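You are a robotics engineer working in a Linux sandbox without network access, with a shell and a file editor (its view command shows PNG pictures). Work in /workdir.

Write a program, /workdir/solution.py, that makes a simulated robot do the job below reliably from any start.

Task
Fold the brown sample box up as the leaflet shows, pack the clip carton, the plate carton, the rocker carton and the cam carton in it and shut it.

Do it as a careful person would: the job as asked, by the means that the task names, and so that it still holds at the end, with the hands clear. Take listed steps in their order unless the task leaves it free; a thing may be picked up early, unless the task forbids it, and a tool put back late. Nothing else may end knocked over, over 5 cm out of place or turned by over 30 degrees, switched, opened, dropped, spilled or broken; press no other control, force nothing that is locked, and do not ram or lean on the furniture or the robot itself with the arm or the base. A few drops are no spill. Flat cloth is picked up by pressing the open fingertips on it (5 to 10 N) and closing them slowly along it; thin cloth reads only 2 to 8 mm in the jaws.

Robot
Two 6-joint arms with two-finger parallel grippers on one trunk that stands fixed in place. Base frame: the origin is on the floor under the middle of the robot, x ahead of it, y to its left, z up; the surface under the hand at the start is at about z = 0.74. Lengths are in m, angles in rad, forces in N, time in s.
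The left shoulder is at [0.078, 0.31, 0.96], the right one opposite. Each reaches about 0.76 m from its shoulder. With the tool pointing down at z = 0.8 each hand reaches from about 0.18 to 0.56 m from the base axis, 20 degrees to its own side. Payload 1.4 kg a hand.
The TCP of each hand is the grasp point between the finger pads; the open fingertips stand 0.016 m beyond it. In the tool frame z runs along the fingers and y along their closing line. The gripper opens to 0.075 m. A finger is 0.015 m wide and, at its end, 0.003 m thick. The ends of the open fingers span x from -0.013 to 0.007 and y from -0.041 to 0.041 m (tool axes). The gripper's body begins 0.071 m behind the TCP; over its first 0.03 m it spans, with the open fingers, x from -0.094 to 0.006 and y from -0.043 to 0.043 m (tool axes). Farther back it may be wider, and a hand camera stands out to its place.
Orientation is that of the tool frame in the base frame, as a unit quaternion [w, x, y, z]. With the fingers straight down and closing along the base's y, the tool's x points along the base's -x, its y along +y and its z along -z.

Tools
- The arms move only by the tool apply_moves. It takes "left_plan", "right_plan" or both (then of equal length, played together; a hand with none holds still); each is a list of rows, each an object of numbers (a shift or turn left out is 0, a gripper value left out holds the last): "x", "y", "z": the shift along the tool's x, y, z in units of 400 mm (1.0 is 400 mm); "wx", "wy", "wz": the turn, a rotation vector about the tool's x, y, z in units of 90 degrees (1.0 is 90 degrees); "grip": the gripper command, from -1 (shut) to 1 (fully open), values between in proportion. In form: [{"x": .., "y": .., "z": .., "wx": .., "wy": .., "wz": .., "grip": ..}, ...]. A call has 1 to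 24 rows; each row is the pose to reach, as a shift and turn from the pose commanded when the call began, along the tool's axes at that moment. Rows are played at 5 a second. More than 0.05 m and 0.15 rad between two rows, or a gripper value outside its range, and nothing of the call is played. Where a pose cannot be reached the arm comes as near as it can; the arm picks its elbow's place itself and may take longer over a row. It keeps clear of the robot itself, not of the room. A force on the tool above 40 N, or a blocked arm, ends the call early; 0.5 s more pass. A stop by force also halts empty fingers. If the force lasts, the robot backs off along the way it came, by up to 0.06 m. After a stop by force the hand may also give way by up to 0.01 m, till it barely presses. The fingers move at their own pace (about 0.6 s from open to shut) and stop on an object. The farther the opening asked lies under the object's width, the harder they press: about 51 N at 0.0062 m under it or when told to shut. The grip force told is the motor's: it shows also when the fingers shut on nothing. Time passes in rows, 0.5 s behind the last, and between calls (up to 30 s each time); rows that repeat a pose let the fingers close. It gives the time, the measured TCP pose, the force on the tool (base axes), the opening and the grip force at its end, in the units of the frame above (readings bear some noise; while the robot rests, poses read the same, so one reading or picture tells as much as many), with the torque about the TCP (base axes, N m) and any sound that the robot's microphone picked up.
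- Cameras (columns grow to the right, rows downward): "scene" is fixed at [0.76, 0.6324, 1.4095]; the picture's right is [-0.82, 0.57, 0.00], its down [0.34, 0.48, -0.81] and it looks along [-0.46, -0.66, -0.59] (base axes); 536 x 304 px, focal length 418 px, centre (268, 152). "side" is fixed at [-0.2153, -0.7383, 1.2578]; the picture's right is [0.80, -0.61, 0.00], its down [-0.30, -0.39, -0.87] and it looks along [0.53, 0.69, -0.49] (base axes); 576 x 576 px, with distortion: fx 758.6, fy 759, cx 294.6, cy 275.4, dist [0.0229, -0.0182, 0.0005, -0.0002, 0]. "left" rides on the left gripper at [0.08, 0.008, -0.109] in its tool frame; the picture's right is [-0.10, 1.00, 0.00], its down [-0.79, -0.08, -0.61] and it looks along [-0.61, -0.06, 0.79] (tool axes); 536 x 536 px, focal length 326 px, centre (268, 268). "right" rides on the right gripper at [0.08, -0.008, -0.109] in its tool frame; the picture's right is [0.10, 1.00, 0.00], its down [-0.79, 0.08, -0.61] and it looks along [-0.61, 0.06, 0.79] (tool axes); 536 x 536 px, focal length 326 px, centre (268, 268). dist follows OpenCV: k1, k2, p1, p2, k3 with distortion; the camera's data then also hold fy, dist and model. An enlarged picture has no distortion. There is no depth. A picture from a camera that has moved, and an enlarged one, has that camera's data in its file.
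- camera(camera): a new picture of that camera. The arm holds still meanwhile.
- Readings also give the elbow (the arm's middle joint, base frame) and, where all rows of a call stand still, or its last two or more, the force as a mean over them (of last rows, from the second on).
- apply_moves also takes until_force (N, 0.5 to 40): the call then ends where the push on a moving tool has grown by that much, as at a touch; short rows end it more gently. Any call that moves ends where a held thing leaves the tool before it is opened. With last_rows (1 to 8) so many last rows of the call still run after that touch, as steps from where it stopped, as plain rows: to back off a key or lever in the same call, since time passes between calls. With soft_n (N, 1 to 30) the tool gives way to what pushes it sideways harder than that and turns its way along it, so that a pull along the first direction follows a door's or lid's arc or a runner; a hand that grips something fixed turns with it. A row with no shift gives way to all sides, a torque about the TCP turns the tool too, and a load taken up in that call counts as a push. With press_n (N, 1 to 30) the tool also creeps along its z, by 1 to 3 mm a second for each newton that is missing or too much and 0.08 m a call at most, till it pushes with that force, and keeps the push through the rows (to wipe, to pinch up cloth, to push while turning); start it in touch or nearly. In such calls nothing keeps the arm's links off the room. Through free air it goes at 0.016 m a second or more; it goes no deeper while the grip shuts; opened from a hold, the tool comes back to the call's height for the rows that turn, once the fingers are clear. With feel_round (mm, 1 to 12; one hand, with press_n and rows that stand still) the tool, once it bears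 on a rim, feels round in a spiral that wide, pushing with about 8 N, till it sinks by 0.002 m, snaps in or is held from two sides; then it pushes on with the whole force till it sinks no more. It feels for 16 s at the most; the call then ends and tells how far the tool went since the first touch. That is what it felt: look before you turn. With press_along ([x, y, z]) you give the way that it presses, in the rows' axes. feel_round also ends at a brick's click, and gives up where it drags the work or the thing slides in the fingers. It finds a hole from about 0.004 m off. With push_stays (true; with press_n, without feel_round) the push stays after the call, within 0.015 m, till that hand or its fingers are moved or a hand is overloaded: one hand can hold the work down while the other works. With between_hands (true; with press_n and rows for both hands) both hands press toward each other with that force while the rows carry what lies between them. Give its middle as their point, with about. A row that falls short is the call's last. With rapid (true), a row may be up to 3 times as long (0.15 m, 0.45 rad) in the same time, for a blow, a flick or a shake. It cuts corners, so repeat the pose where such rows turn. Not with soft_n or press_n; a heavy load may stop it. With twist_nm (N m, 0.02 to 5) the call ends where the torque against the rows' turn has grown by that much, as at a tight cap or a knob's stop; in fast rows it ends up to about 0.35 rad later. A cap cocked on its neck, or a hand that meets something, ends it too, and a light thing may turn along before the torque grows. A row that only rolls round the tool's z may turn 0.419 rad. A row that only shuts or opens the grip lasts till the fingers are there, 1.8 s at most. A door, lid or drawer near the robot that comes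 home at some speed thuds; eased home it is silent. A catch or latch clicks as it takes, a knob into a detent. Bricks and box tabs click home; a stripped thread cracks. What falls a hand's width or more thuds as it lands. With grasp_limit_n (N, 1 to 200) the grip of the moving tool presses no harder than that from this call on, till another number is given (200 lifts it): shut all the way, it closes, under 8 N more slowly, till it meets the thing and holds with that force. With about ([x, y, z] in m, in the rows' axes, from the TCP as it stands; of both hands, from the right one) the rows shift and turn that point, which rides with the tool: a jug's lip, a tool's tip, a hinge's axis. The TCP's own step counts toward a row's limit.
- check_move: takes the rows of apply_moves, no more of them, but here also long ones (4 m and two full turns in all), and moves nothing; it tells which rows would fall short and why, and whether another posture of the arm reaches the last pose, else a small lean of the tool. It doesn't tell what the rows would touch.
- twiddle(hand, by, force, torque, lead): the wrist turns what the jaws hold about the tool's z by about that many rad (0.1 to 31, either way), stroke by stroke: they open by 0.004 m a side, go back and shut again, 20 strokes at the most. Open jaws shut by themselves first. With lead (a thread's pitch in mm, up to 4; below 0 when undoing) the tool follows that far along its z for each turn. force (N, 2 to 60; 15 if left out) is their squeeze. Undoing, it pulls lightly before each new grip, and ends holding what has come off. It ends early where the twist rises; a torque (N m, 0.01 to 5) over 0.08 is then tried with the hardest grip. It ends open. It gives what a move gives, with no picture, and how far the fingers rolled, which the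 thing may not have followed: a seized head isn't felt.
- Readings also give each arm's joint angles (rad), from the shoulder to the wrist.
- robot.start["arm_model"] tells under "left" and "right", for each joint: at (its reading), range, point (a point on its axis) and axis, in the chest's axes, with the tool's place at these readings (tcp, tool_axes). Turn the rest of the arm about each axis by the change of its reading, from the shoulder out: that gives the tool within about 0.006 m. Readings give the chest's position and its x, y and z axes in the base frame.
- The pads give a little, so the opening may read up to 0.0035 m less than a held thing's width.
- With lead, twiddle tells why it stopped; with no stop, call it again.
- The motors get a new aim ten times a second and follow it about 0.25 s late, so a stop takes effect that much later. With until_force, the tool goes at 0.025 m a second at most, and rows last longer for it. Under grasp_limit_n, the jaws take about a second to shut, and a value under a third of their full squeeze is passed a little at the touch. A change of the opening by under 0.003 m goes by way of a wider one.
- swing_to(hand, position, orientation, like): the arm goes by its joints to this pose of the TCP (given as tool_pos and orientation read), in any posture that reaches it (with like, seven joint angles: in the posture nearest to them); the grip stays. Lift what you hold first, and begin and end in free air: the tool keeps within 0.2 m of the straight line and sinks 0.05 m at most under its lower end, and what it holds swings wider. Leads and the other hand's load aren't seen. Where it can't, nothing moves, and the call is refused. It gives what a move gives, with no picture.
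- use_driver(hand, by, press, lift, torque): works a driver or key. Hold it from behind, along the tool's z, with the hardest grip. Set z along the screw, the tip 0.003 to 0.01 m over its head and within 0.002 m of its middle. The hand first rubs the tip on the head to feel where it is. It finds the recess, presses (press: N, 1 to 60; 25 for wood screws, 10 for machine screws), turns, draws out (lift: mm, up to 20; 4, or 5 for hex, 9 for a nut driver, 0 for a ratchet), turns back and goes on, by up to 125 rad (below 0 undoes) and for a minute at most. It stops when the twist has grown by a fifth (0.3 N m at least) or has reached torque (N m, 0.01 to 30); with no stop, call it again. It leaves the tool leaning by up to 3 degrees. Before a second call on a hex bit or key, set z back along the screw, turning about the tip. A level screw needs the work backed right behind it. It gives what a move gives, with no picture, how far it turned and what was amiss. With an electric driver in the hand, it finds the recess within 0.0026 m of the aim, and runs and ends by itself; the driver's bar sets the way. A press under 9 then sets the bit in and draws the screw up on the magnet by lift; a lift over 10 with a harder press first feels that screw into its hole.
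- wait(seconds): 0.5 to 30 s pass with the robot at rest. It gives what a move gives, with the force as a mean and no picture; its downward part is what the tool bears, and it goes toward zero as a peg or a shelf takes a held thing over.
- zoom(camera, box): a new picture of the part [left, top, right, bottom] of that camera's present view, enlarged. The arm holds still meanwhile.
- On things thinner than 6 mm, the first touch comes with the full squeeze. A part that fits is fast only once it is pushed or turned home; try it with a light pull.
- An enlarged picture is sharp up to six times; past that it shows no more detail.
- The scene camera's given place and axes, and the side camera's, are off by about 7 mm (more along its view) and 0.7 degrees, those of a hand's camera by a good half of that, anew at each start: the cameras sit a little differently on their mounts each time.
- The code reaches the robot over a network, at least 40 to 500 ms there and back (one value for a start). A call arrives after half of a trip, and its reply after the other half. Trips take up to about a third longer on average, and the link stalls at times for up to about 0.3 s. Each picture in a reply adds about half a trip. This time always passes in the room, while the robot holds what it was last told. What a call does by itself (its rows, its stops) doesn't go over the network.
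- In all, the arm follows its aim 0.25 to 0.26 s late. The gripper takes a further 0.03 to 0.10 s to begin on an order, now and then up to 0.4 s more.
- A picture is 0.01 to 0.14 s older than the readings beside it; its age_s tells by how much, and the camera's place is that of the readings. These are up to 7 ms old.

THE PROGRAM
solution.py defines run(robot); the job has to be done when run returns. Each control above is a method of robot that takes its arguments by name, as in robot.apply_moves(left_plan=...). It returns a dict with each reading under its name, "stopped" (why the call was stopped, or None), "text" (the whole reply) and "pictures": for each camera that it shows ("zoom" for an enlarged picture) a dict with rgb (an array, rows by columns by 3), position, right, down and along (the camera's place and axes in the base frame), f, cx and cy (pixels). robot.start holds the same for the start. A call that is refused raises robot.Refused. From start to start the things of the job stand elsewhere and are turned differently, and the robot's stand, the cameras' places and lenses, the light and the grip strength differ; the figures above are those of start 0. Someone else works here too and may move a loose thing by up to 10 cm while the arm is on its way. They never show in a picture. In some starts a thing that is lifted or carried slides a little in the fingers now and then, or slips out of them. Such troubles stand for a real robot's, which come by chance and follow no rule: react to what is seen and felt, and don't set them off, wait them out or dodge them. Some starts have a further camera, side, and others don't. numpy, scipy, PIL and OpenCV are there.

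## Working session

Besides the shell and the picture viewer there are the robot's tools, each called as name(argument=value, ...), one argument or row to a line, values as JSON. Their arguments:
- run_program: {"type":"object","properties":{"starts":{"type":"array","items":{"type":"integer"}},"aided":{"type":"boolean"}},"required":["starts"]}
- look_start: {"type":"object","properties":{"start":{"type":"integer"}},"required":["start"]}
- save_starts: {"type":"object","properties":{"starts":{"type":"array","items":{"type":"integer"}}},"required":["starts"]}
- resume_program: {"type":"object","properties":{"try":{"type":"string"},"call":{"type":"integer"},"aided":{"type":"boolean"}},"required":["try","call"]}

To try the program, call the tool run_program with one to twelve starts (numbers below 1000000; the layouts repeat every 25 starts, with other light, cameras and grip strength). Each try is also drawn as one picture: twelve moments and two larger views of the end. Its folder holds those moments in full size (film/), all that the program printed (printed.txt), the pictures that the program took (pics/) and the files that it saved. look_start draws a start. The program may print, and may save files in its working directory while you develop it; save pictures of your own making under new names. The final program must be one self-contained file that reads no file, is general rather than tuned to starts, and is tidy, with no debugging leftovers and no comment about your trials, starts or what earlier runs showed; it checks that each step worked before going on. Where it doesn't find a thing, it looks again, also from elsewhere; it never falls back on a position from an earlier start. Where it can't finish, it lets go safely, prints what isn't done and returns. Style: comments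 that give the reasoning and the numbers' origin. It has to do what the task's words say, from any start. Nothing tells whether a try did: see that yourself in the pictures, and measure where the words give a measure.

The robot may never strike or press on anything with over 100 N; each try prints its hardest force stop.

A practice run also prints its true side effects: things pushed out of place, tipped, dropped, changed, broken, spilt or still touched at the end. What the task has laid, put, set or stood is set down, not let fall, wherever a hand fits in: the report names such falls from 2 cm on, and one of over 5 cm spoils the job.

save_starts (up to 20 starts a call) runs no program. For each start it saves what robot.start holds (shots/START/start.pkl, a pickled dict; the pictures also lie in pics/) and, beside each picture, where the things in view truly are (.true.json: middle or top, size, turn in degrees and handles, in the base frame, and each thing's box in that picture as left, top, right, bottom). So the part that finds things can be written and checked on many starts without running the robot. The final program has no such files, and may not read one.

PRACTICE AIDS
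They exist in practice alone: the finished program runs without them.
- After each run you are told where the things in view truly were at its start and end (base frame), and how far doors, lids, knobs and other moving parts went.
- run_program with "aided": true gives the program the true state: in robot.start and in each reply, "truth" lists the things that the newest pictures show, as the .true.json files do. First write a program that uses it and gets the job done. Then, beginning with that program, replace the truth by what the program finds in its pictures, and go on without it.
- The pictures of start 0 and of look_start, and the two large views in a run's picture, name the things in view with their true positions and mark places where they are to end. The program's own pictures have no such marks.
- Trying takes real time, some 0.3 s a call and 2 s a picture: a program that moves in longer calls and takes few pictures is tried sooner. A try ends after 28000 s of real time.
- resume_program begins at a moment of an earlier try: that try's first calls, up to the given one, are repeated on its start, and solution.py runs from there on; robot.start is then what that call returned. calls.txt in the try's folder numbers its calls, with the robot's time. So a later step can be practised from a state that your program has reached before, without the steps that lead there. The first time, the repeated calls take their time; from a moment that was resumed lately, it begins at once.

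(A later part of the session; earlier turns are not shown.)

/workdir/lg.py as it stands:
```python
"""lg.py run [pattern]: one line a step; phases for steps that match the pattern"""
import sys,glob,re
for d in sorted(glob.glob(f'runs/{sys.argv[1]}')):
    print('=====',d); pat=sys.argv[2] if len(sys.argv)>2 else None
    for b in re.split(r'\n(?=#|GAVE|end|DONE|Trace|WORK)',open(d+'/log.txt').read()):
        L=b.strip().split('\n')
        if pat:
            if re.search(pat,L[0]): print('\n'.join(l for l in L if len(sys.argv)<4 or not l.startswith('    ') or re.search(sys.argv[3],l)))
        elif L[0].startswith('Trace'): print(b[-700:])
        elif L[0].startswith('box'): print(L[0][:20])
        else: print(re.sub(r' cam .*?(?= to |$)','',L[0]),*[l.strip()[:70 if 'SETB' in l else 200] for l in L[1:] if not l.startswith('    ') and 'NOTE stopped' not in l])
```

```bash
cd /workdir && ls runs | tail -15 && wc -l src/*.py && python3 lg.py '081_start439*' | cut -c1-220 | head -80
```

```text
080_start417
080_start419
080_start421
081_start437
081_start438
081_start439
081_start440
081_start441
081_start442
081_start443
081_start444
081_start445
081_start447
081_start448
081_start449
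   123 src/00_head.py
   112 src/10_kin.py
   130 src/20_box.py
   208 src/30_rig.py
   207 src/40_plan.py
   610 src/50_steps.py
   369 src/60_sight.py
   153 src/62_track.py
   244 src/65_scene.py
   494 src/70_job.py
  2650 total
===== runs/081_start439
box 348,-129,-38 {cl
#90 Pinch Rside r21 => 348,-129,-38 {Rside: 19}
#108 Pinch Rside r28 => 358,-137,-39 {Rside: 27}
#125 Pinch Rside r39 => 359,-135,-39 {Rside: 43}
#142 Pinch Rside r45 => 359,-135,-39 {Rside: 67}
#160 Pinch Rside r50 => 359,-136,-39 {Rside: 76}
#178 Pinch Lside r8 => 358,-137,-39 {Lside: 21}
#195 Pinch Lside r13 => 354,-134,-39 {Lside: 30}
#211 Pinch Rside r49 => 355,-132,-39 {Rside: 79}
#229 Pinch Lside r22 => 349,-131,-38 {Lside: 60}
#247 Pinch Lside r30 SETBACK fold stopped in row 17 (Rhand): the force on the tool passed i => 314,-109,-34 {Lside: 74}
#266 Pinch Lside r26 => 313,-109,-34 {Lside: 80}
#284 Carry to 495,250,0 => 497,252,-1 {}
#300 Shift box r21 to 380,-30,-20 => 380,-33,-21 {}
#316 Ear Lback ear r11 => 380,-34,-20 {Lback ear: 97}
#337 Ear Rback ear r21 => 383,-32,-19 {Rback ear: 95}
#356 Ear Lfront ear l22 => 384,-34,-19 {Lfront ear: 86}
#379 Ear Rfront ear l26 => 385,-35,-20 {Rfront ear: 90}
#400 Pinch inner wall l43 => 387,-38,-20 {wall top: 8}
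#417 Pinch inner wall l38 => 381,-51,-22 {wall top: 14}
#434 Roll front wall l11 NOTE heard: click, click => 374,-53,-21 {front wall: 90, wall top: 90, inner wall: 90, Lside: 91, Lfront ear: 90, Lback ear: 93, Rside: 89, Rback ear: 92}
#475 Shift box l38 to 460,60,-30 => 461,57,-30 {}
#492 Pinch Rlid wing r41 => 458,58,-30 {Rlid wing: 20}
#509 Pinch Rlid wing r47 => 459,60,-30 {Rlid wing: 38}
#525 Pinch Rlid wing r48 => 458,59,-30 {Rlid wing: 66}
#544 Pinch Rlid wing r50 => 456,61,-30 {Rlid wing: 91}
#562 Pinch Llid wing r26 SETBACK grip stopped in row 3 (Rhand): the force on the tool passed it => 457,61,-30 {}
#578 Pinch Llid wing r26 => 458,58,-31 {Lback ear: 96, Llid wing: 24}
#594 Pinch Llid wing r33 => 458,58,-31 {Llid wing: 39, Rback ear: 95}
#610 Pinch Llid wing r38 => 457,60,-31 {Llid wing: 68, Rback ear: 92}
#628 Pinch Llid wing r49 => 459,59,-31 {Llid wing: 95}
#646 Pinch lid flap r34 => 459,61,-31 {lid flap: 24}
#663 Pinch lid flap r40 => 461,63,-31 {lid flap: 38}
#680 Pinch lid flap r42 => 460,63,-31 {lid flap: 69}
#698 Shift box l40 to 360,60,20 => 363,60,20 {}
#713 LiftLid back wall r16 => 362,60,20 {back wall: 23}
#738 Carry to 343,18,20 => 343,19,21 {}
#767 Carry plate l29 to 383,96,21 => 386,94,18 {}
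#795 Carry clip l8 to 406,44,19 REPLAN => 683,121,-126 {}
#798 Carry clip l10 to 406,44,19 SETBACK approach the clip is gone => 703,120,149 {}
#829 Drag rocker r25 to 495,100,12 => 499,99,23 {}
#843 Carry rocker l51 to 406,43,19 => 403,44,19 {}
#876 Carry clip l10 to 480,145,-45 REPLAN => 682,143,-125 {}
#880 Drag clip l26 to 525,205,-125 REPLAN => 694,119,-38 {}
#884 Carry clip l9 to 480,145,-45 REPLAN => 682,140,45 {}
#889 Drag clip l26 to 525,205,45 REPLAN => 694,119,-37 {}
#893 Carry clip l10 to 480,145,-45 REPLAN => 666,127,-111 {}
#898 Carry clip l13 to 327,77,19 SETBACK approach the clip is gone => 699,124,153 {}
#930 Carry clip l10 to 480,145,-45 REPLAN => 680,140,-123 {}
#934 Drag clip l26 to 525,205,-123 REPLAN => 694,119,-39 {}
#938 Carry clip l8 to 480,145,-45 REPLAN => 683,141,46 {}
#943 Drag clip l25 to 525,205,46 REPLAN => 694,120,-37 {}
#948 Carry clip l10 to 480,145,-45 REPLAN => 678,131,46 {}
#953 Drag clip l26 to 510,145,46 REPLAN => 695,120,-36 {}
#958 Carry clip l10 to 480,145,-45 REPLAN => 665,133,-111 {} NOTE Lhand out of reach, approached as far as the arm can: row 5 (row 5: the arm is stretched; short by 0.008 m and 0.0 rad)
GAVE UP too many (Carry, clip)
end 1742s real 1780s calls 968
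```

```bash
cd /workdir && python3 lg.py '081_start438*' | cut -c1-220 | head -60; python3 lg.py '081_start448*' | cut -c1-220 | head -90
```

```text
===== runs/081_start438
box 391,-201,3 {clip
#83 Slide box l22 to 420,-210,-40 => 418,-205,-34 {}
#104 Pinch Rside r28 => 419,-205,-34 {Rside: 19}
#121 Pinch Rside r31 => 429,-214,-35 {Rside: 29}
#138 Pinch Rside r45 => 430,-215,-35 {Rside: 40}
#155 Pinch Rside r47 => 429,-212,-35 {Rside: 66}
#172 Pinch Rside r50 => 430,-212,-35 {Rside: 74}
#188 Pinch Rside r50 => 429,-211,-35 {Rside: 77}
#204 Pinch Lside r24 => 429,-211,-35 {Lside: 19}
#220 Pinch Lside r28 => 410,-202,-32 {Lside: 22}
#236 Pinch Lside r37 => 393,-197,-31 {Lside: 34}
#251 Pinch Lside r31 => 385,-192,-31 {Lside: 60}
#267 Pinch Lside r38 => 382,-192,-31 {Lside: 75}
#284 Pinch Lside r40 => 379,-191,-30 {Lside: 80}
#300 Carry plate l44 to 495,175,0 => 496,178,1 {}
#316 Shift box r32 to 400,-120,0 => 402,-121,0 {}
#332 Ear Lback ear r25 => 403,-120,-1 {Lback ear: 96}
#353 Ear Rback ear r25 => 409,-119,0 {Rback ear: 97}
#372 Ear Lfront ear l30 => 408,-120,1 {Lfront ear: 94}
#394 Ear Rfront ear l26 => 409,-120,0 {Rfront ear: 86}
#413 Pinch inner wall r27 => 410,-124,0 {wall top: 6}
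#431 Pinch inner wall r31 => 408,-146,1 {wall top: 11}
#449 Pinch inner wall r45 => 409,-165,1 {}
#466 Pinch inner wall r45 => 407,-181,1 {Rback ear: 94}
#483 Roll front wall l12 SETBACK raise stopped in row 4 (Lhand): the force on the tool passed i => 406,-183,1 {inner wall: 4}
#505 Roll front wall l12 SETBACK over the fingers did not get to their place (over) => 407,-184,1 {front wall: 10, wall top: 38, Rfront ear: 67}
#531 Ear Rfront ear l26 => 404,-183,1 {front wall: 7, Rfront ear: 93}
#552 Roll front wall l13 SETBACK over the fingers did not get to their place (over) => 405,-185,1 {front wall: 12, inner wall: 9, Rfront ear: 74} TRUE {wall top: 41}
#577 Roll front wall l12 SETBACK over the fingers did not get to their place (over) => 404,-185,1 {front wall: 15, wall top: 35, inner wall: 13} TRUE {wall top: 42, inner wall: 5}
GAVE UP too many (Roll, front wall)
end 1236s real 1522s calls 605
===== runs/081_start448
box 365,-168,-25 {cl
#83 Pinch Rside r16 => 365,-168,-26 {Rside: 19}
#101 Pinch Rside r19 => 367,-167,-26 {Rside: 27}
#118 Pinch Rside r23 => 374,-171,-27 {Rside: 33}
#135 Pinch Rside r33 => 375,-171,-26 {Rside: 62}
#153 Pinch Rside r49 => 375,-172,-26 {Rside: 74}
#171 Pinch Rside r50 => 374,-171,-26 {Rside: 79}
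#189 Pinch Lside r24 => 375,-170,-26 {Lside: 19}
#207 Pinch Lside r28 => 370,-170,-26 {Lside: 27}
#222 Pinch Lside r35 => 361,-167,-25 {Lside: 36}
#238 Pinch Lside r38 => 356,-165,-25 {Lside: 64}
#256 Pinch Lside r44 => 354,-167,-25 {Lside: 75}
#275 Pinch Lside r45 => 351,-166,-25 {Lside: 79}
#291 Shift box r44 to 380,-150,0 => 379,-151,-1 {}
#306 Ear Lback ear r25 => 380,-151,0 {Lback ear: 96}
#327 Ear Rback ear r25 => 384,-150,0 {Rback ear: 95}
#346 Ear Lfront ear l30 => 383,-150,1 {Lfront ear: 86}
#367 Ear Rfront ear l29 => 386,-151,0 {Lback ear: 93, Rfront ear: 84}
#387 Pinch inner wall r51 => 387,-156,0 {wall top: 6}
#403 Pinch inner wall r51 => 385,-170,0 {wall top: 13}
#419 Pinch inner wall r51 => 389,-174,2 {Lfront ear: 89, Rback ear: 92}
#436 Roll front wall l9 NOTE heard: click, click => 380,-172,1 {front wall: 89, wall top: 90, inner wall: 90, Lside: 91, Rside: 89, Rfront ear: 90}
#484 Pinch Rlid wing r32 => 381,-171,1 {Rback ear: 95, Rlid wing: 22}
#500 Pinch Rlid wing r31 => 383,-169,3 {Lback ear: 96, Rlid wing: 36}
#517 Pinch Rlid wing r41 => 382,-167,3 {Rlid wing: 65}
#535 Pinch Rlid wing r50 => 381,-168,3 {Rlid wing: 91}
#551 Pinch Llid wing r21 => 381,-165,2 {Llid wing: 22}
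#567 Pinch Llid wing r25 => 376,-162,-1 {Llid wing: 38}
#583 Shift box r44 to 340,-210,20 => 339,-209,20 {}
#599 Pinch Llid wing r23 => 336,-208,19 {Llid wing: 63}
#616 Pinch Llid wing r28 => 339,-208,20 {Llid wing: 91}
#632 Shift box r45 to 360,-180,20 => 358,-179,20 {}
#649 Pinch lid flap r31 => 354,-168,20 {lid flap: 21}
#665 Pinch lid flap r35 => 350,-157,20 {lid flap: 29}
#680 Pinch lid flap r38 => 347,-156,19 {lid flap: 59, Lback ear: 93}
#696 LiftLid back wall r26 => 348,-155,19 {back wall: 20, lid flap: 53}
#717 Carry rocker l30 to 310,-142,19 => 306,-136,20 {}
#743 Carry plate l21 to 370,-121,19 => 364,-119,19 {}
#768 Carry to 389,-176,19 => 400,-174,19 {}
#793 Carry to 389,-176,19 => 391,-176,19 {}
#818 Carry clip l13 to 329,-196,19 => 327,-190,19 {}
#858 Carry to 384,-177,20 SETBACK down the fingers did not get to their place (down) => 401,-184,10 {} TRUE {Lback ear: 80}
#892 Carry plate r47 to 373,-129,16 SETBACK down the fingers did not get to their place (down) => 363,-116,20 {} TRUE {Lback ear: 80}
#924 Carry plate r44 to 371,-127,16 => 362,-126,15 {} TRUE {Lback ear: 80}
#961 Carry to 387,-176,17 SETBACK down the fingers did not get to their place (down) => 401,-178,9 {} TRUE {Lback ear: 80}
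#992 Carry plate r45 to 375,-123,15 => 365,-126,12 {} TRUE {Lback ear: 80}
#1029 Shut lid r17 => 352,-153,15 {back wall: 51, lid: 48, lid flap: 60, Rback ear: 91}
#1098 Shut lid r19 => 354,-146,14 {}
#1166 Shut lid r19 => 355,-140,14 {Lback ear: 90}
#1232 Shut lid r19 => 357,-133,13 {Llid wing: 94}
GAVE UP too many (Shut, lid)
end 1840s real 2135s calls 1303
```

```bash
cd /workdir && cat src/70_job.py
```

```text
# ---------------------------------------------------------------- doing a step

class Mover:
    """Takes the arms through free air."""

    def __init__(self, robot):
        self.rig, self.scene = Rig(robot), Scene()
        self.arms = self.rig.arms
        self.planner = Planner(self.arms, self.scene)

    def swing(self, side, *goals):
        """Take an arm to the first of these postures that it has a clear way to."""
        route = next(filter(None, (self.planner.route(side, goal) for goal in goals)), None)
        if route is None:
            raise Setback(f"no clear way for the {side} arm")
        for q in route:
            self.rig.swing(side, q)

    def make_room(self, side, needed):
        """Take an arm aside if it is near these balls of the other one."""
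        if between(self.arms[side].balls[None], needed)[0] < 0.04:
            rests = self.planner.rests(side)
            room = np.minimum(between(balls(side, rests, FULL_GAP), needed) - 0.03,
                              self.planner.free_room(side, rests, FULL_GAP))
            self.swing(side, *rests[np.argsort(-np.minimum(room, 0.03), kind="stable")[:3]])

    def sweep_of(self, side, frames, keys):
        """The balls of an arm on its way to these keys and at them."""
        q = joints_for(side, np.array([self.arms[side].pose] + [frame @ k.T for frame in frames for k in keys]))
        return balls(side, np.vstack([np.linspace(q[0], q[1], 5)[1:], q[2:]]), FULL_GAP)

    def approach(self, side, frame, first):
        if first.grip < self.arms[side].grip:
            self.rig.set_grip(side, first.grip)
        self.swing(side, self.arms[side].aim(frame, first))
        self.rig.set_grip(side, first.grip)

    def let_go(self, working=None):
        """After a stop: set a carton down, take the force off, open the jaws and lift the low hands and the working one clear."""
        def gently(arm, T, gap, **options):
            with contextlib.suppress(Setback):
                self.rig.play({arm.side: [(T, gap)]}, 12, **options)

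        for arm in self.arms.values():
            if arm.holds_carton:
                gently(arm, pose(p=Z * (TABLE + CARTON[2] * MM - arm.pose[2, 3])) @ arm.command, 0, until_force=8)
        heights = {arm: max(TABLE + 0.125, arm.pose[2, 3] + 0.06) for arm in sorted(self.arms.values(), key=lambda arm: -arm.gap)
                   if arm.pose[2, 3] < TABLE + (0.21 if arm.side == working else 0.1)}
        for arm in heights:
            gently(arm, arm.reading, arm.grip)
        # One arm may bar the other's way up, so each gets several turns.
        for arm, gap in [(arm, FULL_GAP if arm.gap > 6 else 12) for arm in heights] * 3:
            if arm.pose[2, 3] < heights[arm] - 0.025:
                gently(arm, arm.command, gap)
                gently(arm, pose(p=Z * (heights[arm] - arm.pose[2, 3])) @ arm.command, gap)
        for side in SIDES:
            with contextlib.suppress(Setback):
                self.make_room(side, self.arms[OTHER[side]].balls)


class Hands:
    """Both hands at work on one step."""

    FRICTION = 0.45  # of card on this table

    def __init__(self, mover, eyes, step, plan):
        self.mover, self.rig, self.eyes, self.step, self.plan = mover, mover.rig, eyes, step, plan
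        self.frame, self.side, self.helper, self.pressing = mover.scene.box, plan.side, OTHER[plan.side], {}
        self.earlier_clicks, self.begun = self.rig.clicks, False

    @property
    def clicked(self):
        return self.rig.clicks > self.earlier_clicks

    @property
    def carton(self):
        return inv(self.frame) @ self.mover.scene.cartons[self.step.name]

    def perform(self):
        """Do the step. False if a close look has shown that it must be planned anew."""
        side, way = (self.helper, self.plan.helps[0]) if self.plan.helps else (self.side, self.plan.way)
        self.mover.make_room(OTHER[side], self.mover.sweep_of(side, self.frame @ self.step.moves, [k for _, k in outline_of(way)]))
        self.arrive(side, way)
        if self.step.name not in CARTON_COLOURS:
            self.eyes.box_from(self.eyes.picture(side))
        elif not self.eyes.confirm(side, self.step.name):
            return False
        if self.plan.helps:
            self.put_down(side, way)
            self.arrive(self.side, self.plan.way)
        self.begun = True
        self.step.run(self)
        if self.pressing:
            self.mover.make_room(self.side, self.sweep(self.helper, self.pressing[self.helper], "above"))
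            self.let_up()
        return True

    def sweep(self, side, way, *phases):
        return self.mover.sweep_of(side, [self.frame], [k for phase, k in outline_of(way) if phase in phases or not phases])

    def arrive(self, side, way):
        self.mover.approach(side, self.frame, way.phases["above"][0])

    def go(self, phase, pace=25, **options):
        self.rig.go(self.frame, {self.side: self.plan.way.phases[phase]}, pace, **options)

    def revise(self):
        """Make the keys anew, after the step has changed its numbers."""
        self.plan = self.plan._replace(way=self.step.way(*self.plan.way.style)._replace(style=self.plan.way.style))

    def swing(self, phase):
        self.mover.swing(self.side, self.rig.arms[self.side].aim(self.frame, self.plan.way.phases[phase][-1]))

    def expect_gap(self, least, most=FULL_GAP):
        if not least <= self.rig.arms[self.side].gap <= most:
            raise Setback(f"the {self.step.name} is not in the jaws")

    def miss(self, phase, helping=False):
        """By how much (mm) the working hand, or the helping one, misses the last key of a phase."""
        side, way = (self.helper, self.pressing[self.helper]) if helping else (self.side, self.plan.way)
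        k = way.phases[phase][-1]
        return (apply(inv(self.frame) @ self.rig.arms[side].pose, k.at) - apply(k.T, k.at)) / MM

    def expect_at(self, phase, within, helping=False):
        if np.linalg.norm(self.miss(phase, helping)) > within:
            raise Setback(f"the fingers did not get to their place ({phase})")

    def make_up_for(self, phase):
        """From here on, lead the hand sideways by as much as it trails now."""
        self.frame = self.frame @ pose(p=-np.clip(self.miss(phase), -6, 6) * (MM, MM, 0))

    def put_down(self, side, way):
        self.pressing[side], (above,), (down,) = way, *way.phases.values()
        if down.grip < above.grip:
            self.rig.go(self.frame, {side: [above._replace(T=down.T)]}, 15)
            self.rig.go(self.frame, {side: [raised(down, 0)] * 3}, 6, grasp_limit_n=30)
        else:
            self.rig.go(self.frame, {side: [raised(down, 10)]})
        self.rig.go(self.frame, {side: [raised(down, 0), down._replace(force=down.force / 4), down]}, 6)

    def press(self, which):
        """The helping hand takes up one of its parts."""
        self.let_up()
        self.arrive(self.helper, self.plan.helps[which])
        self.put_down(self.helper, self.plan.helps[which])

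    def bear_down(self, side, force):
        """A hand goes on from where it is until it pushes down with this force. If the robot stops it first, that is as good."""
        arm = self.rig.arms[side]
        lead = wind_up(side, arm.q, -np.clip(force - arm.force[2], 0, 14) * Z, arm.reading[:3, 3])
        with contextlib.suppress(Setback):
            self.rig.play({side: [(chain(side, joints_for(side, arm.command) + lead)[2], arm.grip)] * 2}, 7)

    def let_up(self):
        keys = {side: [raised(down, 0), *[above._replace(T=down.T)] * 4, above]
                for side, way in self.pressing.items() for (above,), (down,) in [way.phases.values()]}
        self.pressing = {}
        if keys:
            self.rig.go(self.frame, keys, 15)

    def dismiss(self, *phases):
        """The helping hand lets go and gets out of the way of these phases."""
        self.let_up()
        self.mover.make_room(self.helper, self.sweep(self.side, self.plan.way, *phases))

    def drag(self):
        self.put_down(self.side, self.plan.way)
        self.take_along({side: way.phases["down"][0] for side, way in self.pressing.items()})
        self.let_up()

    def take_along(self, downs):
        """Keep to these keys while their frame makes the step's move.

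        The soft arms trail by centimetres, so they are led by the friction to expect and then by what is still missing.
        """
        def reached(side):
            return apply(inv(self.frame) @ self.rig.arms[side].pose, downs[side].at)

        def along(side, part):
            k = downs[side]
            pull = -self.FRICTION * k.force[2] * unit(goals[side] - starts[side])
            return k._replace(T=pose(p=leads[side]) @ blend(np.eye(4), move, part) @ k.T, force=k.force + pull)

        move, starts = self.step.moves[-1], {side: reached(side) for side in downs}
        goals, leads = {side: apply(move, start) for side, start in starts.items()}, dict.fromkeys(downs, np.zeros(3))
        for parts in (np.linspace(0, 1, 5), [1], [1], [1]):
            self.rig.go(self.frame, {side: [along(side, part) for part in parts] for side in downs}, 8)
            missing = {side: (goals[side] - reached(side)) * (1, 1, 0) for side in downs}
            slipped_off = reached(self.side)[2] < starts[self.side][2] - 0.012
            if slipped_off or not 0.003 < max(map(np.linalg.norm, missing.values())) < 0.05:
                break
            leads = {side: leads[side] + missing[side] for side in downs}
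        self.frame = self.frame @ pose(p=-np.mean(list(missing.values()), 0)) @ move
        self.rig.go(self.frame, {side: [k] for side, k in downs.items()}, 10)


# ---------------------------------------------------------------- where to put things

def effort(box, place):
    """How far it is from one place of the box to another, with a turn counted as the way of the blank's ends."""
    return np.dot(apart(box, place), (1, 0.2))


class Layout:
    """Finds places on the table for the box and the cartons."""

    BOX_PLACES = np.array([on_table(*place) for place in itertools.product(
        np.arange(0.26, 0.61, 0.02), np.arange(-0.3, 0.25, 0.03), range(-70, 31, 10))])[::2]
    CARTON_SPOTS = np.array([(x, y, TABLE) for x in np.arange(0.24, 0.68, 0.015) for y in np.arange(-0.5, 0.5, 0.015)])

    def __init__(self, planner):
        self.planner, self.scene = planner, planner.scene
        self.barred = []  # places that the box would not go to, or had to leave
        self.failures = []  # the names of the steps that have failed since the last one that was done

    def is_stuck(self, name):
        """Whether the jaws keep failing on a carton, so that it has to be got at in another way."""
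        return self.failures.count(name) >= 3

    def free_places(self):
        """The places at which the box would lie on the table and clear of all that is to stay as it is."""
        def placed(points):
            return points @ np.swapaxes(boxes[:, :3, :3], 1, 2) + boxes[:, None, :3, 3]

        boxes = np.array([box for box in self.BOX_PLACES if all(effort(box, place) > 0.025 for place in self.barred)])
        ground, rim = self.scene.ground, placed(rim_points(np.eye(4), self.scene.folds)[::4])
        to_robot = np.minimum(block_distance(rim, *BEAM), np.hypot(rim[..., 0], rim[..., 1]) - COLUMN_RADIUS)
        clear = np.minimum(ground.distance(rim), to_robot).min(1) > 0.008
        return boxes[clear & (ground.on_table(placed(np.outer((0.06, 0, -0.13), Y))) > (0.03, 0.05, 0.02)).all(1)]

    def place_for(self, steps):
        """A place for the box at which the first of these steps can be done, and as many as may be after it."""
        def merit(place, room_of):
            total, ease = 0, 1
            for step in steps:
                ease = min(ease, np.interp(room_of(step, place), (0, ROOM_NEEDED, 2 * ROOM_NEEDED, ROOM_WANTED), (0, 0.08, 0.8, 1)))
                total += ease
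                if ease < 0.1:
                    break
            return total / (1 + effort(self.scene.box, place))

        def alone(step, place):
            rated = [self.planner.rate(step.choice, side, step, place, [step.folds], step.keeps_off) for side in SIDES]
            return max([-1, *rated[0].room, *rated[1].room])

        # Planning the helping hand is slow, so it is left for the places that the working hand likes.
        steps = steps[:1] + list({step.name: step for step in steps[1:]}.values())
        places = self.free_places()
        hopes, merits = np.array([merit(place, alone) for place in places]), np.zeros(len(places))
        for i in np.argsort(-hopes):
            if hopes[i] <= 1.1 * merits.max() or np.count_nonzero(merits > 0.7) > 20:
                break
            merits[i] = merit(places[i], lambda step, place: self.planner.plan(step, place).room)
        if not merits.any():
            raise Setback(f"the {steps[0].name} is out of reach wherever the box lies")
        return places[merits.argmax()]

    def planned(self, steps):
        """Those of some steps that can be done, with their plans; the tight ones last."""
        tight = []
        for step in steps:
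            plan = self.planner.plan(step, self.scene.box)
            if plan.room > ROOM_NEEDED:
                yield step, plan
            elif plan.room > 0:
                tight.append((step, plan))
        yield from tight

    def slides_toward(self, goal):
        """Slides with their plans that take the box to a goal, or only a part of the way."""
        folds, move = self.scene.folds, inv(self.scene.box) @ goal
        kinds = [Shift] * bool(max(folds["left side"], folds["right side"]) > Shift.STANDING) + [Slide] * (not is_locked(folds))
        return self.planned(kind(folds, blend(np.eye(4), move, part)) for kind in kinds for part in (1, 0.7, 0.5, 0.35, 0.2))

    def zone(self, step, plan, box):
        """Centres and radii of balls that fill the space which a step takes up just above the table."""
        parts = [(plan.side, plan.way)] + [(OTHER[plan.side], way) for way in plan.helps]
        keys = [(side, stacked([k for _, k in outline_of(way)])) for side, way in parts]
        centres = np.vstack([balls(side, joints_for(side, box @ move @ k.T), k.gap) for side, k in keys for move in step.moves])
        centres, radii = centres.reshape(-1, 3), np.tile(RADII, len(centres))
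        if step.name == "box":
            rim = np.vstack([rim_points(box @ blend(*step.moves, part), step.folds)[::3] for part in np.linspace(0.25, 1, 4)])
            centres, radii = np.vstack([centres, rim]), np.r_[radii, np.full(len(rim), 0.008)]
        low = centres[:, 2] - radii < TABLE + 0.03
        return centres[low], radii[low]

    def moves_of(self, name, merit_of):
        """Steps with their plans that take a carton to free spots on the table, the best spots first."""
        scene, spots = self.scene, self.CARTON_SPOTS
        source, others = scene.cartons[name], [(9, 9, 9)] + [T[:3, 3] for other, T in scene.cartons.items() if other != name]
        here, to_box = inv(scene.box) @ source, distance_to(footprint(scene.panels))

        def grip_room(carton):
            return self.planner.plan(Carry(scene.folds, name, carton, carton), scene.box).room

        def room(points):
            return np.minimum.reduce([scene.ground.on_table(points), scene.ground.clearance(points),
                                      sample(to_box, cells_of(points)), cdist(points, others).min(1) - 0.035])

        def reach(points):
            return np.min([np.linalg.norm((points - base)[..., :2], axis=-1) for base in ARM_BASE.values()], 0)

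        spots = spots[room(spots) > 0.045]
        awkward = np.maximum(abs(reach(spots) - 0.35) - 0.1, 0) + 0.1 * np.linalg.norm(spots - source[:3, 3], axis=1)
        merits = merit_of(spots) + np.minimum(room(spots), 0.07) - awkward
        spots = [spots[i] for i in np.argsort(-merits) if np.isfinite(merits[i])]
        spots = spots[:30:3] + spots[30::1 + len(spots) // 30]
        targets = (inv(scene.box) @ on_table(*spot[:2], yaw) for spot in spots for yaw in (0, -45, 45))
        carries = (Carry(scene.folds, name, here, target) for target in targets if grip_room(target) > 2 * ROOM_NEEDED)
        drags = (Drag(scene.folds, name, here, apply(inv(scene.box), spot), scene.box)
                 for spot in sorted(spots, key=lambda spot: np.linalg.norm(spot - source[:3, 3]) + 3 * max(reach(spot), 0.48))
                 if reach(spot) < reach(source[:3, 3]) - 0.03 and room(np.linspace(source[:3, 3], spot, 12)[3:]).min() > 0.025)
        return self.planned(itertools.chain(() if self.is_stuck(name) or grip_room(here) < 0 else carries, drags))

    def cleared(self, step, plan):
        """A step with its plan, or first a move for a carton that is in its way; None if there is no room for that."""
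        def merit_of(spots):
            room = (cdist(spots[:, :2], centres[:, :2]) - radii).min(1)
            return np.where(room > 0.04, np.minimum(room, 0.12), -np.inf)

        centres, radii = self.zone(step, plan, self.scene.box)
        blocking = [name for name, carton in self.scene.cartons.items()
                    if name not in self.scene.packed and carton_distance(centres, radii, carton).min(initial=1) < 0.003]
        return next((move for name in blocking for move in self.moves_of(name, merit_of)), None) if blocking else (step, plan)

    def box_move(self, suits):
        """The first move toward a near place for the box that suits."""
        places = sorted(self.free_places(), key=lambda place: effort(self.scene.box, place))[10::8]
        return next(filter(None, (self.cleared(*slide) for place in filter(suits, places) for slide in self.slides_toward(place))), None)

    def away_from(self, names, by):
        """The first move toward a place at which the box is this much farther from some cartons."""
        def distance(place):
            return cdist(rim_points(place, self.scene.folds), [self.scene.cartons[name][:3, 3] for name in names]).min()

        return self.box_move(lambda place: distance(place) > distance(self.scene.box) + by) if names else None

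    def tidying(self, name):
        """A move that takes a carton in the box to its slot, if it lies well off that and there is one."""
        carton, slot = self.scene.packed[name], self.scene.slots[name]
        if abs(wrap(place_of(carton)[2], 180)) > 15 or (abs(carton - slot)[:2, 3] > SLOT_PLAY).any():
            return next(self.planned([Carry(self.scene.folds, name, carton, slot)]), None)

    def packing(self):
        """The next move toward having all the cartons in the box."""
        scene, packed = self.scene, self.scene.packed
        slots = [slot for name, slot in scene.slots.items() if name not in packed]

        def stowing(name, source, box=scene.box):
            steps = [Carry(scene.folds, name, inv(box) @ source, slot) for slot in slots]
            return min(((step, self.planner.plan(step, box)) for step in steps), key=lambda move: move[1].cost)

        def nearness(spots):
            return -np.linalg.norm(spots - scene.box[:3, 3], axis=-1) / 2

        loose = sorted(scene.cartons.keys() - packed.keys(), key=lambda name: -nearness(scene.cartons[name][:3, 3]))
        if not loose:
            raise Setback("not found: " + ", ".join(scene.missing))
        for least in (ROOM_NEEDED, 0):
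            for name in loose:
                step, plan = stowing(name, scene.cartons[name])
                if plan.room > least and not self.is_stuck(name):
                    return step, plan
            for name in loose:
                for step, plan in itertools.islice(self.moves_of(name, nearness), 25):
                    if isinstance(step, Drag) or stowing(name, scene.box @ step.target)[1].room > 2 * ROOM_NEEDED:
                        return step, plan
        # Else the box is moved to where the carton can be put in, or at last out of the way that it has to be drawn along.
        for least in (2 * ROOM_NEEDED, ROOM_NEEDED / 2):
            if move := self.box_move(lambda place: stowing(loose[0], scene.cartons[loose[0]], place)[1].room > least):
                return move
        if move := self.away_from(loose[:1], 0.08):
            return move
        raise Setback("out of reach: " + ", ".join(loose))


# ---------------------------------------------------------------- the job

class Job:
    MOST_STEPS, MOST_SETBACKS = 130, 6  # about 55 steps are usual

    def __init__(self, robot):
        self.mover = Mover(robot)
        self.scene, self.planner = self.mover.scene, self.mover.planner
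        self.eyes, self.layout = Eyes(self.mover), Layout(self.planner)
        self.place, self.slack, self.tidied, self.has_bearings = None, dict(FLAT), [], False

    def options(self, steps):
        """Ways to get on with the first of these steps: on the spot, or after sliding the box."""
        here = self.planner.plan(steps[0], self.scene.box)
        if here.room > ROOM_NEEDED:
            yield steps[0], here
        if self.place is None or self.planner.plan(steps[0], self.place).room < ROOM_NEEDED:
            self.place = self.layout.place_for(steps)
        if effort(self.scene.box, self.place) > 0.01 or here.room < 0:
            yield from self.layout.slides_toward(self.place)
        if here.room > 0:
            yield steps[0], here

    def choose(self, steps):
        if isinstance(steps[0], Shut):
            for name in self.scene.packed:
                if self.tidied.count(name) < 3 and (move := self.layout.tidying(name)):
                    self.tidied.append(name)
                    return move
            for name in self.scene.missing:
                self.eyes.search_for(name)
            if len(self.scene.packed) < len(CARTON_COLOURS):
                return self.layout.packing()
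        for step, plan in self.options(steps):
            if move := self.layout.cleared(step, plan):
                return move
        # A carton that is in the way may lie too close to the box for the fingers to get round it.
        if move := self.layout.away_from(self.scene.cartons.keys() - self.scene.packed.keys(), 0.03):
            self.bar(self.scene.box)
            return move
        raise Setback(f"there is no room to work on the {steps[0].name}")

    def bar(self, place):
        self.layout.barred.append(place)
        self.place = None

    def attempt(self, step, plan):
        """Do a step, and see what has come of it."""
        scene, before, hands, done = self.scene, self.scene.box, Hands(self.mover, self.eyes, step, plan), False
        try:
            if not hands.perform():
                return
            done = True
        except Setback as setback:
            print(f"Setback at the {step.name}: {setback}")
            self.mover.let_go(plan.side if hands.begun else None)
        self.layout.failures = [] if done else self.layout.failures + [step.name]
        guesses = []
        if step.name in scene.cartons:
            places = [scene.cartons[step.name], scene.box @ step.target]
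            scene.cartons[step.name] = places[done]
            self.eyes.look_at_carton(step.name, places[not done], blend(*places, 0.5))
        elif hands.begun:
            guesses.append(numbers_of(scene.box, scene.folds))
            scene.folds.update(step.result)
            scene.move_box(scene.box @ step.moves[-1])
            if step.sprung:
                # Until a look tells better, the arms keep clear of where the card would have sprung to.
                guesses.append(numbers_of(scene.box, scene.folds))
                scene.folds.update(step.sprung)
        if step.name in PANELS and not self.eyes.alarmed:
            self.slack[step.name] = min(self.slack[step.name] + 1.5 * step.final, 9)
        if not self.eyes.alarmed and (not done or isinstance(step, (Ear, Roll, Shut))):
            self.planner.tried.append((step.name, plan.side, plan.way.style))
        if step.name not in CARTON_COLOURS or step.name in scene.packed or not done:
            self.eyes.look_at_box(guesses, list(step.result) if hands.begun else [])
        if step.name not in CARTON_COLOURS or len(scene.packed) == len(SLOTS) or not done:
            self.eyes.look_inside()
        if step.name not in PANELS:
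            # The noise of a look must not reopen a fold that has passed.
            scene.folds.update({name: angle for name, angle in step.folds.items() if abs(angle - scene.folds[name]) < 3})
        if step.name == "box" and done and effort(before, scene.box) < effort(*step.moves) / 4:
            self.bar(before @ step.moves[-1])

    def work(self):
        self.layout.failures = []
        if self.has_bearings:
            self.eyes.look_at_box([], loose(self.scene.folds))
        else:
            self.eyes.get_bearings()
            self.has_bearings = True
        for _ in range(self.MOST_STEPS):
            if steps := agenda(self.scene.folds, self.slack):
                self.attempt(*self.choose(steps))

    def finish(self):
        """Take the hands away, and tell what is left undone."""
        self.mover.let_go()
        for side in SIDES:
            with contextlib.suppress(Setback):
                self.mover.swing(side, self.planner.rests(side)[4])
        left = [f"the {name} is not packed" for name in CARTON_COLOURS if name not in self.scene.packed]
        left += dict.fromkeys(f"the {step.name} is not folded home" for step in agenda(self.scene.folds, self.slack))
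        print("Not done: " + "; ".join(left) if left else "The box is folded, packed and shut.")


def run(robot):
    job = Job(robot)
    try:
        for _ in range(Job.MOST_SETBACKS):
            try:
                job.work()
                break
            except Setback as setback:
                print(f"Setback: {setback}")
                job.mover.let_go()
    finally:
        job.finish()
```

```bash
cd /workdir && cat src/65_scene.py
```

```text
# ---------------------------------------------------------------- looking

def lookouts(arm):
    """Some thousand postures from which a hand's camera looks down at the table."""
    low, high = (-1.3, -0.6, 0.6, math.pi - 1.1, -0.8, -1.9), (1.3, 1.3, 2.7, math.pi + 0.5, 0.8, 1.9)
    q = np.random.default_rng(0).uniform(low, high, (30000, 6))
    q[:, 3] -= q[:, 1] + q[:, 2]  # what was drawn is the hand's whole pitch
    x, _, z = chain(arm.side, q)[2][:, :3, 3].T
    return q[(joint_room(q) > 0.1) & (x > 0.2) & (z > TABLE + 0.1) & (z < TABLE + 0.42)]


class Scene:
    """What is known of the things on the table."""

    def __init__(self):
        self.ground, self.box, self.folds, self.cartons = Unknown, on_table(0.4, 0, 0), dict(FLAT), {}

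    @property
    def packed(self):
        """The cartons that lie in the box, with their poses in its frame."""
        local = {name: inv(self.box) @ carton for name, carton in self.cartons.items()}
        return {name: T for name, T in local.items() if is_locked(self.folds) and lies_inside(T)}

    @property
    def slots(self):
        """A place in the box for each carton, so that those which are packed lie nearest to theirs."""
        packed, slots = self.packed, [pose(p=np.array((*slot, CARD)) * MM) for slot in SLOTS]
        return min((dict(zip(CARTON_COLOURS, order)) for order in itertools.permutations(slots)),
                   key=lambda places: sum(apart(places[name], carton)[0] for name, carton in packed.items()))

    @property
    def missing(self):
        return [name for name in CARTON_COLOURS if name not in self.cartons]

    @property
    def panels(self):
        return folded(self.box, self.folds)

    @property
    def shape(self):
        return Shape(numbers_of(self.box, self.folds))

    def move_box(self, box):
        self.cartons.update({name: box @ T for name, T in self.packed.items()})
        self.box = box


class Eyes:
    """Takes the hands' cameras to where they see best, and keeps the scene up to date."""

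    def __init__(self, mover):
        self.mover, self.arms, self.scene = mover, mover.arms, mover.scene
        self.lookouts = {side: lookouts(arm) for side, arm in self.arms.items()}
        self.alarmed = False

    def picture(self, side):
        self.mover.rig.call("wait", seconds=0.5)  # a swing ends before the arm is at rest, and pictures are up to 0.14 s old
        picture = self.mover.rig.call("camera", camera=side)["pictures"][side]
        return View(self.arms[side], self.arms[OTHER[side]], picture)

    def in_sight(self, side, points):
        """For each lookout: which points it has in the clear part of its picture, and where its camera is."""
        arm = self.arms[side]
        cameras = arm.camera_pose(self.lookouts[side])
        pixels, depths = arm.project(cameras, points)
        aside, row = abs(pixels[..., 0] - arm.centre[0]), pixels[..., 1]
        steep = unit(cameras[:, None, :3, 3] - points)[..., 2] > 0.5
        return (depths > 0.1) & (aside < 255) & (row > 12) & (row < FINGERTIP_ROW + aside / 4) & steep, cameras[:, :3, 3]

    def look_from(self, side, merits, target=None):
        """A view from the best lookout that the arm can get to."""
        postures = self.lookouts[side][np.argsort(-merits)[:1500]]
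        postures = postures[self.mover.planner.free_room(side, postures, FULL_GAP, alone=True) > 0.025]
        for q in postures[:20]:
            try:
                needed = balls(side, np.linspace(self.arms[side].q, q, 5)[1:], FULL_GAP)
                if target is not None:
                    needed = np.vstack([needed, needed[-1:] + 0.7 * (target - needed[-1, 0])])
                self.mover.make_room(OTHER[side], needed)
                self.mover.swing(side, q)
                return self.picture(side)
            except Setback:
                self.mover.let_go()
        raise Setback(f"the {side} camera can't get a view")

    def survey(self):
        """Views that together cover all within reach."""
        spots = np.array([(x, y, TABLE) for x in np.arange(0.2, 0.9, 0.05) for y in np.arange(-0.7, 0.75, 0.05)])
        spots = spots[np.hypot(spots[:, 0], np.maximum(abs(spots[:, 1]) - 0.25, 0)) < 0.87]
        views, wanted = [], np.ones(len(spots))
        for side in SIDES * 3:
            self.mover.rig.set_grip(side, 4)
            sight = self.in_sight(side, spots)[0]
            views.append(self.look_from(side, sight @ wanted))
            wanted *= 1 - 0.8 * sample(views[-1].free, views[-1].pixels(spots))
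        return views

    def align(self, views, matches):
        """Take the newest views into the calibration, first roughly and then ever more finely."""
        scene, new = self.scene, views[len(matches):]
        for reach in (24, 12, 5, 3):
            shifts = [view.offset(scene.panels, 80) if reach == 24 else 0 for view in new]
            found = [view.match(scene.box, FLAT, reach, shift) for view, shift in zip(new, shifts)]
            scene.box = calibrate(self.arms, views, matches + found, scene.box, reach / 6)
        matches += found

    def calibrating_views(self):
        """Find the blank, and learn the arms' errors from many views of it."""
        scene, views, matches = self.scene, self.survey(), []
        scene.box, share = find_box(views, FLAT, range(-180, 180, 6))
        if share < 0.3:
            raise Setback("the blank is not in sight")
        self.align(views, matches)
        scene.ground = Ground(views, scene.box, scene.panels)
        rim = np.vstack(scene.panels)[::3]
        for side in SIDES:
            sight, places = self.in_sight(side, rim[rim[:, 0] > 0.17])
            good = np.minimum(sight.mean(1), 0.6) * 20 - 10 * np.maximum(places[:, 2] - TABLE - 0.3, 0)
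            for _ in range(10):
                # The less a posture is like the earlier ones, the more it tells.
                novelty = cdist(self.lookouts[side], [view.q for view in views if view.arm.side == side], "seuclidean",
                                V=self.lookouts[side].var(0)).min(1)
                views.append(self.look_from(side, good + novelty))
                self.align(views, matches)
        scene.box = calibrate(self.arms, views, [view.match(scene.box, FLAT, 3) for view in views], scene.box, 0.5)
        if sum(scene.shape.doubt(view) > 0.2 for view in views) > 1:
            raise Setback("the views of the blank disagree; it may have been moved")
        return views

    def get_bearings(self):
        scene = self.scene
        for arm in self.arms.values():
            arm.set_errors(USUAL_ERRORS)
        views = self.calibrating_views()
        scene.cartons = {name: carton for name in CARTON_COLOURS if (carton := find_carton(views, name, scene.panels)) is not None}
        for name in scene.missing:
            self.search_for(name)
        own_things = scene.panels + [apply(carton, 1.4 * CARTON_CORNERS) for carton in scene.cartons.values()]
        scene.ground = Ground(views, scene.box, own_things)

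    def views_of(self, points, most, steepness=2):
        """Ever more views of some points, each from another direction; steepness is the worth of one from straight above."""
        middle, views = points.mean(0), []
        sights = {side: self.in_sight(side, points) for side in SIDES}
        while len(views) < most:
            merits = {}
            for side, (sight, places) in sights.items():
                directions, earlier = unit(places - middle), [-Z] + [unit(view.camera[:3, 3] - middle) for view in views]
                novelty = np.minimum(cdist(directions, earlier).min(1), 0.7)
                effort = 8 * np.linalg.norm(places - middle, axis=1) + 0.2 * abs(self.lookouts[side] - self.arms[side].q).max(1)
                merits[side] = 10 * sight.mean(1) + 4 * novelty + steepness * directions[:, 2] - effort
            side = max(SIDES, key=lambda side: merits[side].max())
            views.append(self.look_from(side, merits[side], middle))
            yield views

    def look_at_box(self, guesses, unsure):
        """Look from ever more sides until the box's place and the angles of the unsure panels are known."""
        scene = self.scene
        corners = dict(zip(PANELS, scene.shape.placed(SLABS)))
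        points = np.vstack([own[::4] for own in corners.values()] + [corners[name] for name in unsure[:1] * 4])
        guesses = [numbers_of(scene.box, scene.folds), *guesses]
        enough = np.r_[0.0012, 0.0012, 0.5, [2.5 if name in unsure[:1] else np.inf for name in PANELS]]
        for views in itertools.islice(self.views_of(points[points[:, 0] > BEAM[1, 0]], 5), 1, None):
            numbers, spread = fit_shape(views, guesses, unsure)
            shape = Shape(numbers)
            doubt = np.mean([shape.doubt(view) for view in views])
            if doubt < 0.08 and (spread < enough).all():
                break
            if doubt > 0.08:
                guesses += [numbers, numbers_of(find_box(views, shape.folds, numbers[2] + np.arange(-60, 61, 6))[0], shape.folds)]
                unsure = list(dict.fromkeys(unsure + loose(shape.folds)))
        if doubt > 0.25 or spread[:2].max() > 0.004:
            scene.move_box(find_box(self.survey(), scene.folds, range(-180, 180, 6))[0])
            raise Setback("the box doesn't look as it should")
        scene.move_box(shape.box)
        scene.folds = shape.folds
        self.note_cartons(views)

    def note_cartons(self, views):
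        """Bring up to date the loose cartons that these views show, and forget those whose places are bare."""
        cartons = self.scene.cartons
        for name in cartons.keys() - self.scene.packed.keys():
            found, spot = find_carton(views, name, self.scene.panels, cartons[name]), apply(cartons[name], CARTON_CORNERS * (0.6, 0.6, 1))
            if found is not None:
                cartons[name] = found
            elif any(view.sees(spot).all() and sample(np.float32(view.table), view.pixels(spot)).mean() > 0.6 for view in views):
                self.look_at_carton(name)

    def look_inside(self):
        """Bring the packed cartons up to date, if the lid leaves them in sight."""
        if self.scene.folds["back wall"] + self.scene.folds["lid"] < 110:
            for name in self.scene.packed:
                self.look_at_carton(name)

    def look_at_carton(self, name, *other_places):
        """Look for a carton where it should be, then at the other places, then everywhere."""
        scene = self.scene
        for near in (scene.cartons[name], *other_places):
            for views in self.views_of(apply(near, CARTON_CORNERS * (3, 4, 1)), 3, 20 if name in scene.packed else 2):
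                if (found := find_carton(views[-1:], name, scene.panels, near)) is not None:
                    scene.cartons[name] = found
                    if name in scene.packed:
                        # Measured from the box in the same view, its place is free of the arm's error.
                        scene.cartons[name] = scene.box @ inv(self.shape_in(views[-1]).box) @ found
                    return
        del scene.cartons[name]
        self.search_for(name)

    def search_for(self, name):
        """Look over the whole table, and closer at whatever has a carton's colour."""
        for spot in spots_of(self.survey(), name)[:4]:
            near = on_table(*spot, 0)
            for views in self.views_of(apply(near, CARTON_CORNERS * (3, 4, 1)), 2):
                if (found := find_carton(views, name, self.scene.panels, near)) is not None:
                    self.scene.cartons[name] = found
                    return

    def shape_in(self, view):
        """The box, folded about as is known, at the place where one view shows it."""
        folds = self.scene.folds
        give = [4 if name in loose(folds) else 0.01 for name in PANELS]
        return Shape(refine([view], numbers_of(self.scene.box, folds), np.r_[0.008, 0.008, 2, give], (14, 6, 3))[0])

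    def box_from(self, view):
        """Where the box lies for a hand that is just above its work. It has to be about where it was seen before."""
        shape = self.shape_in(view)
        alarmed = apart(shape.box, self.scene.box)[0] > 0.011 or shape.doubt(view) > 0.15
        # A second alarm right after the box was looked at again is this one view's fault.
        self.alarmed = alarmed and not self.alarmed
        if self.alarmed:
            raise Setback("the box has been moved")
        return self.scene.box if alarmed else shape.box

    def confirm(self, side, name):
        """Look at a carton from just above, and tell whether it lies near enough to where it was for the plan to hold."""
        scene = self.scene
        carton, found = scene.cartons[name], find_carton([self.picture(side)], name, scene.panels, scene.cartons[name])
        if found is None:
            raise Setback(f"the {name} is gone")
        scene.cartons[name] = min(found, found @ pose(rot(Z * math.pi)), key=lambda T: apart(carton, T)[1])
        self.alarmed = np.greater(apart(carton, scene.cartons[name]), np.multiply((0.012, 12 * DEG), 1 + self.alarmed)).any()
        return not self.alarmed
```

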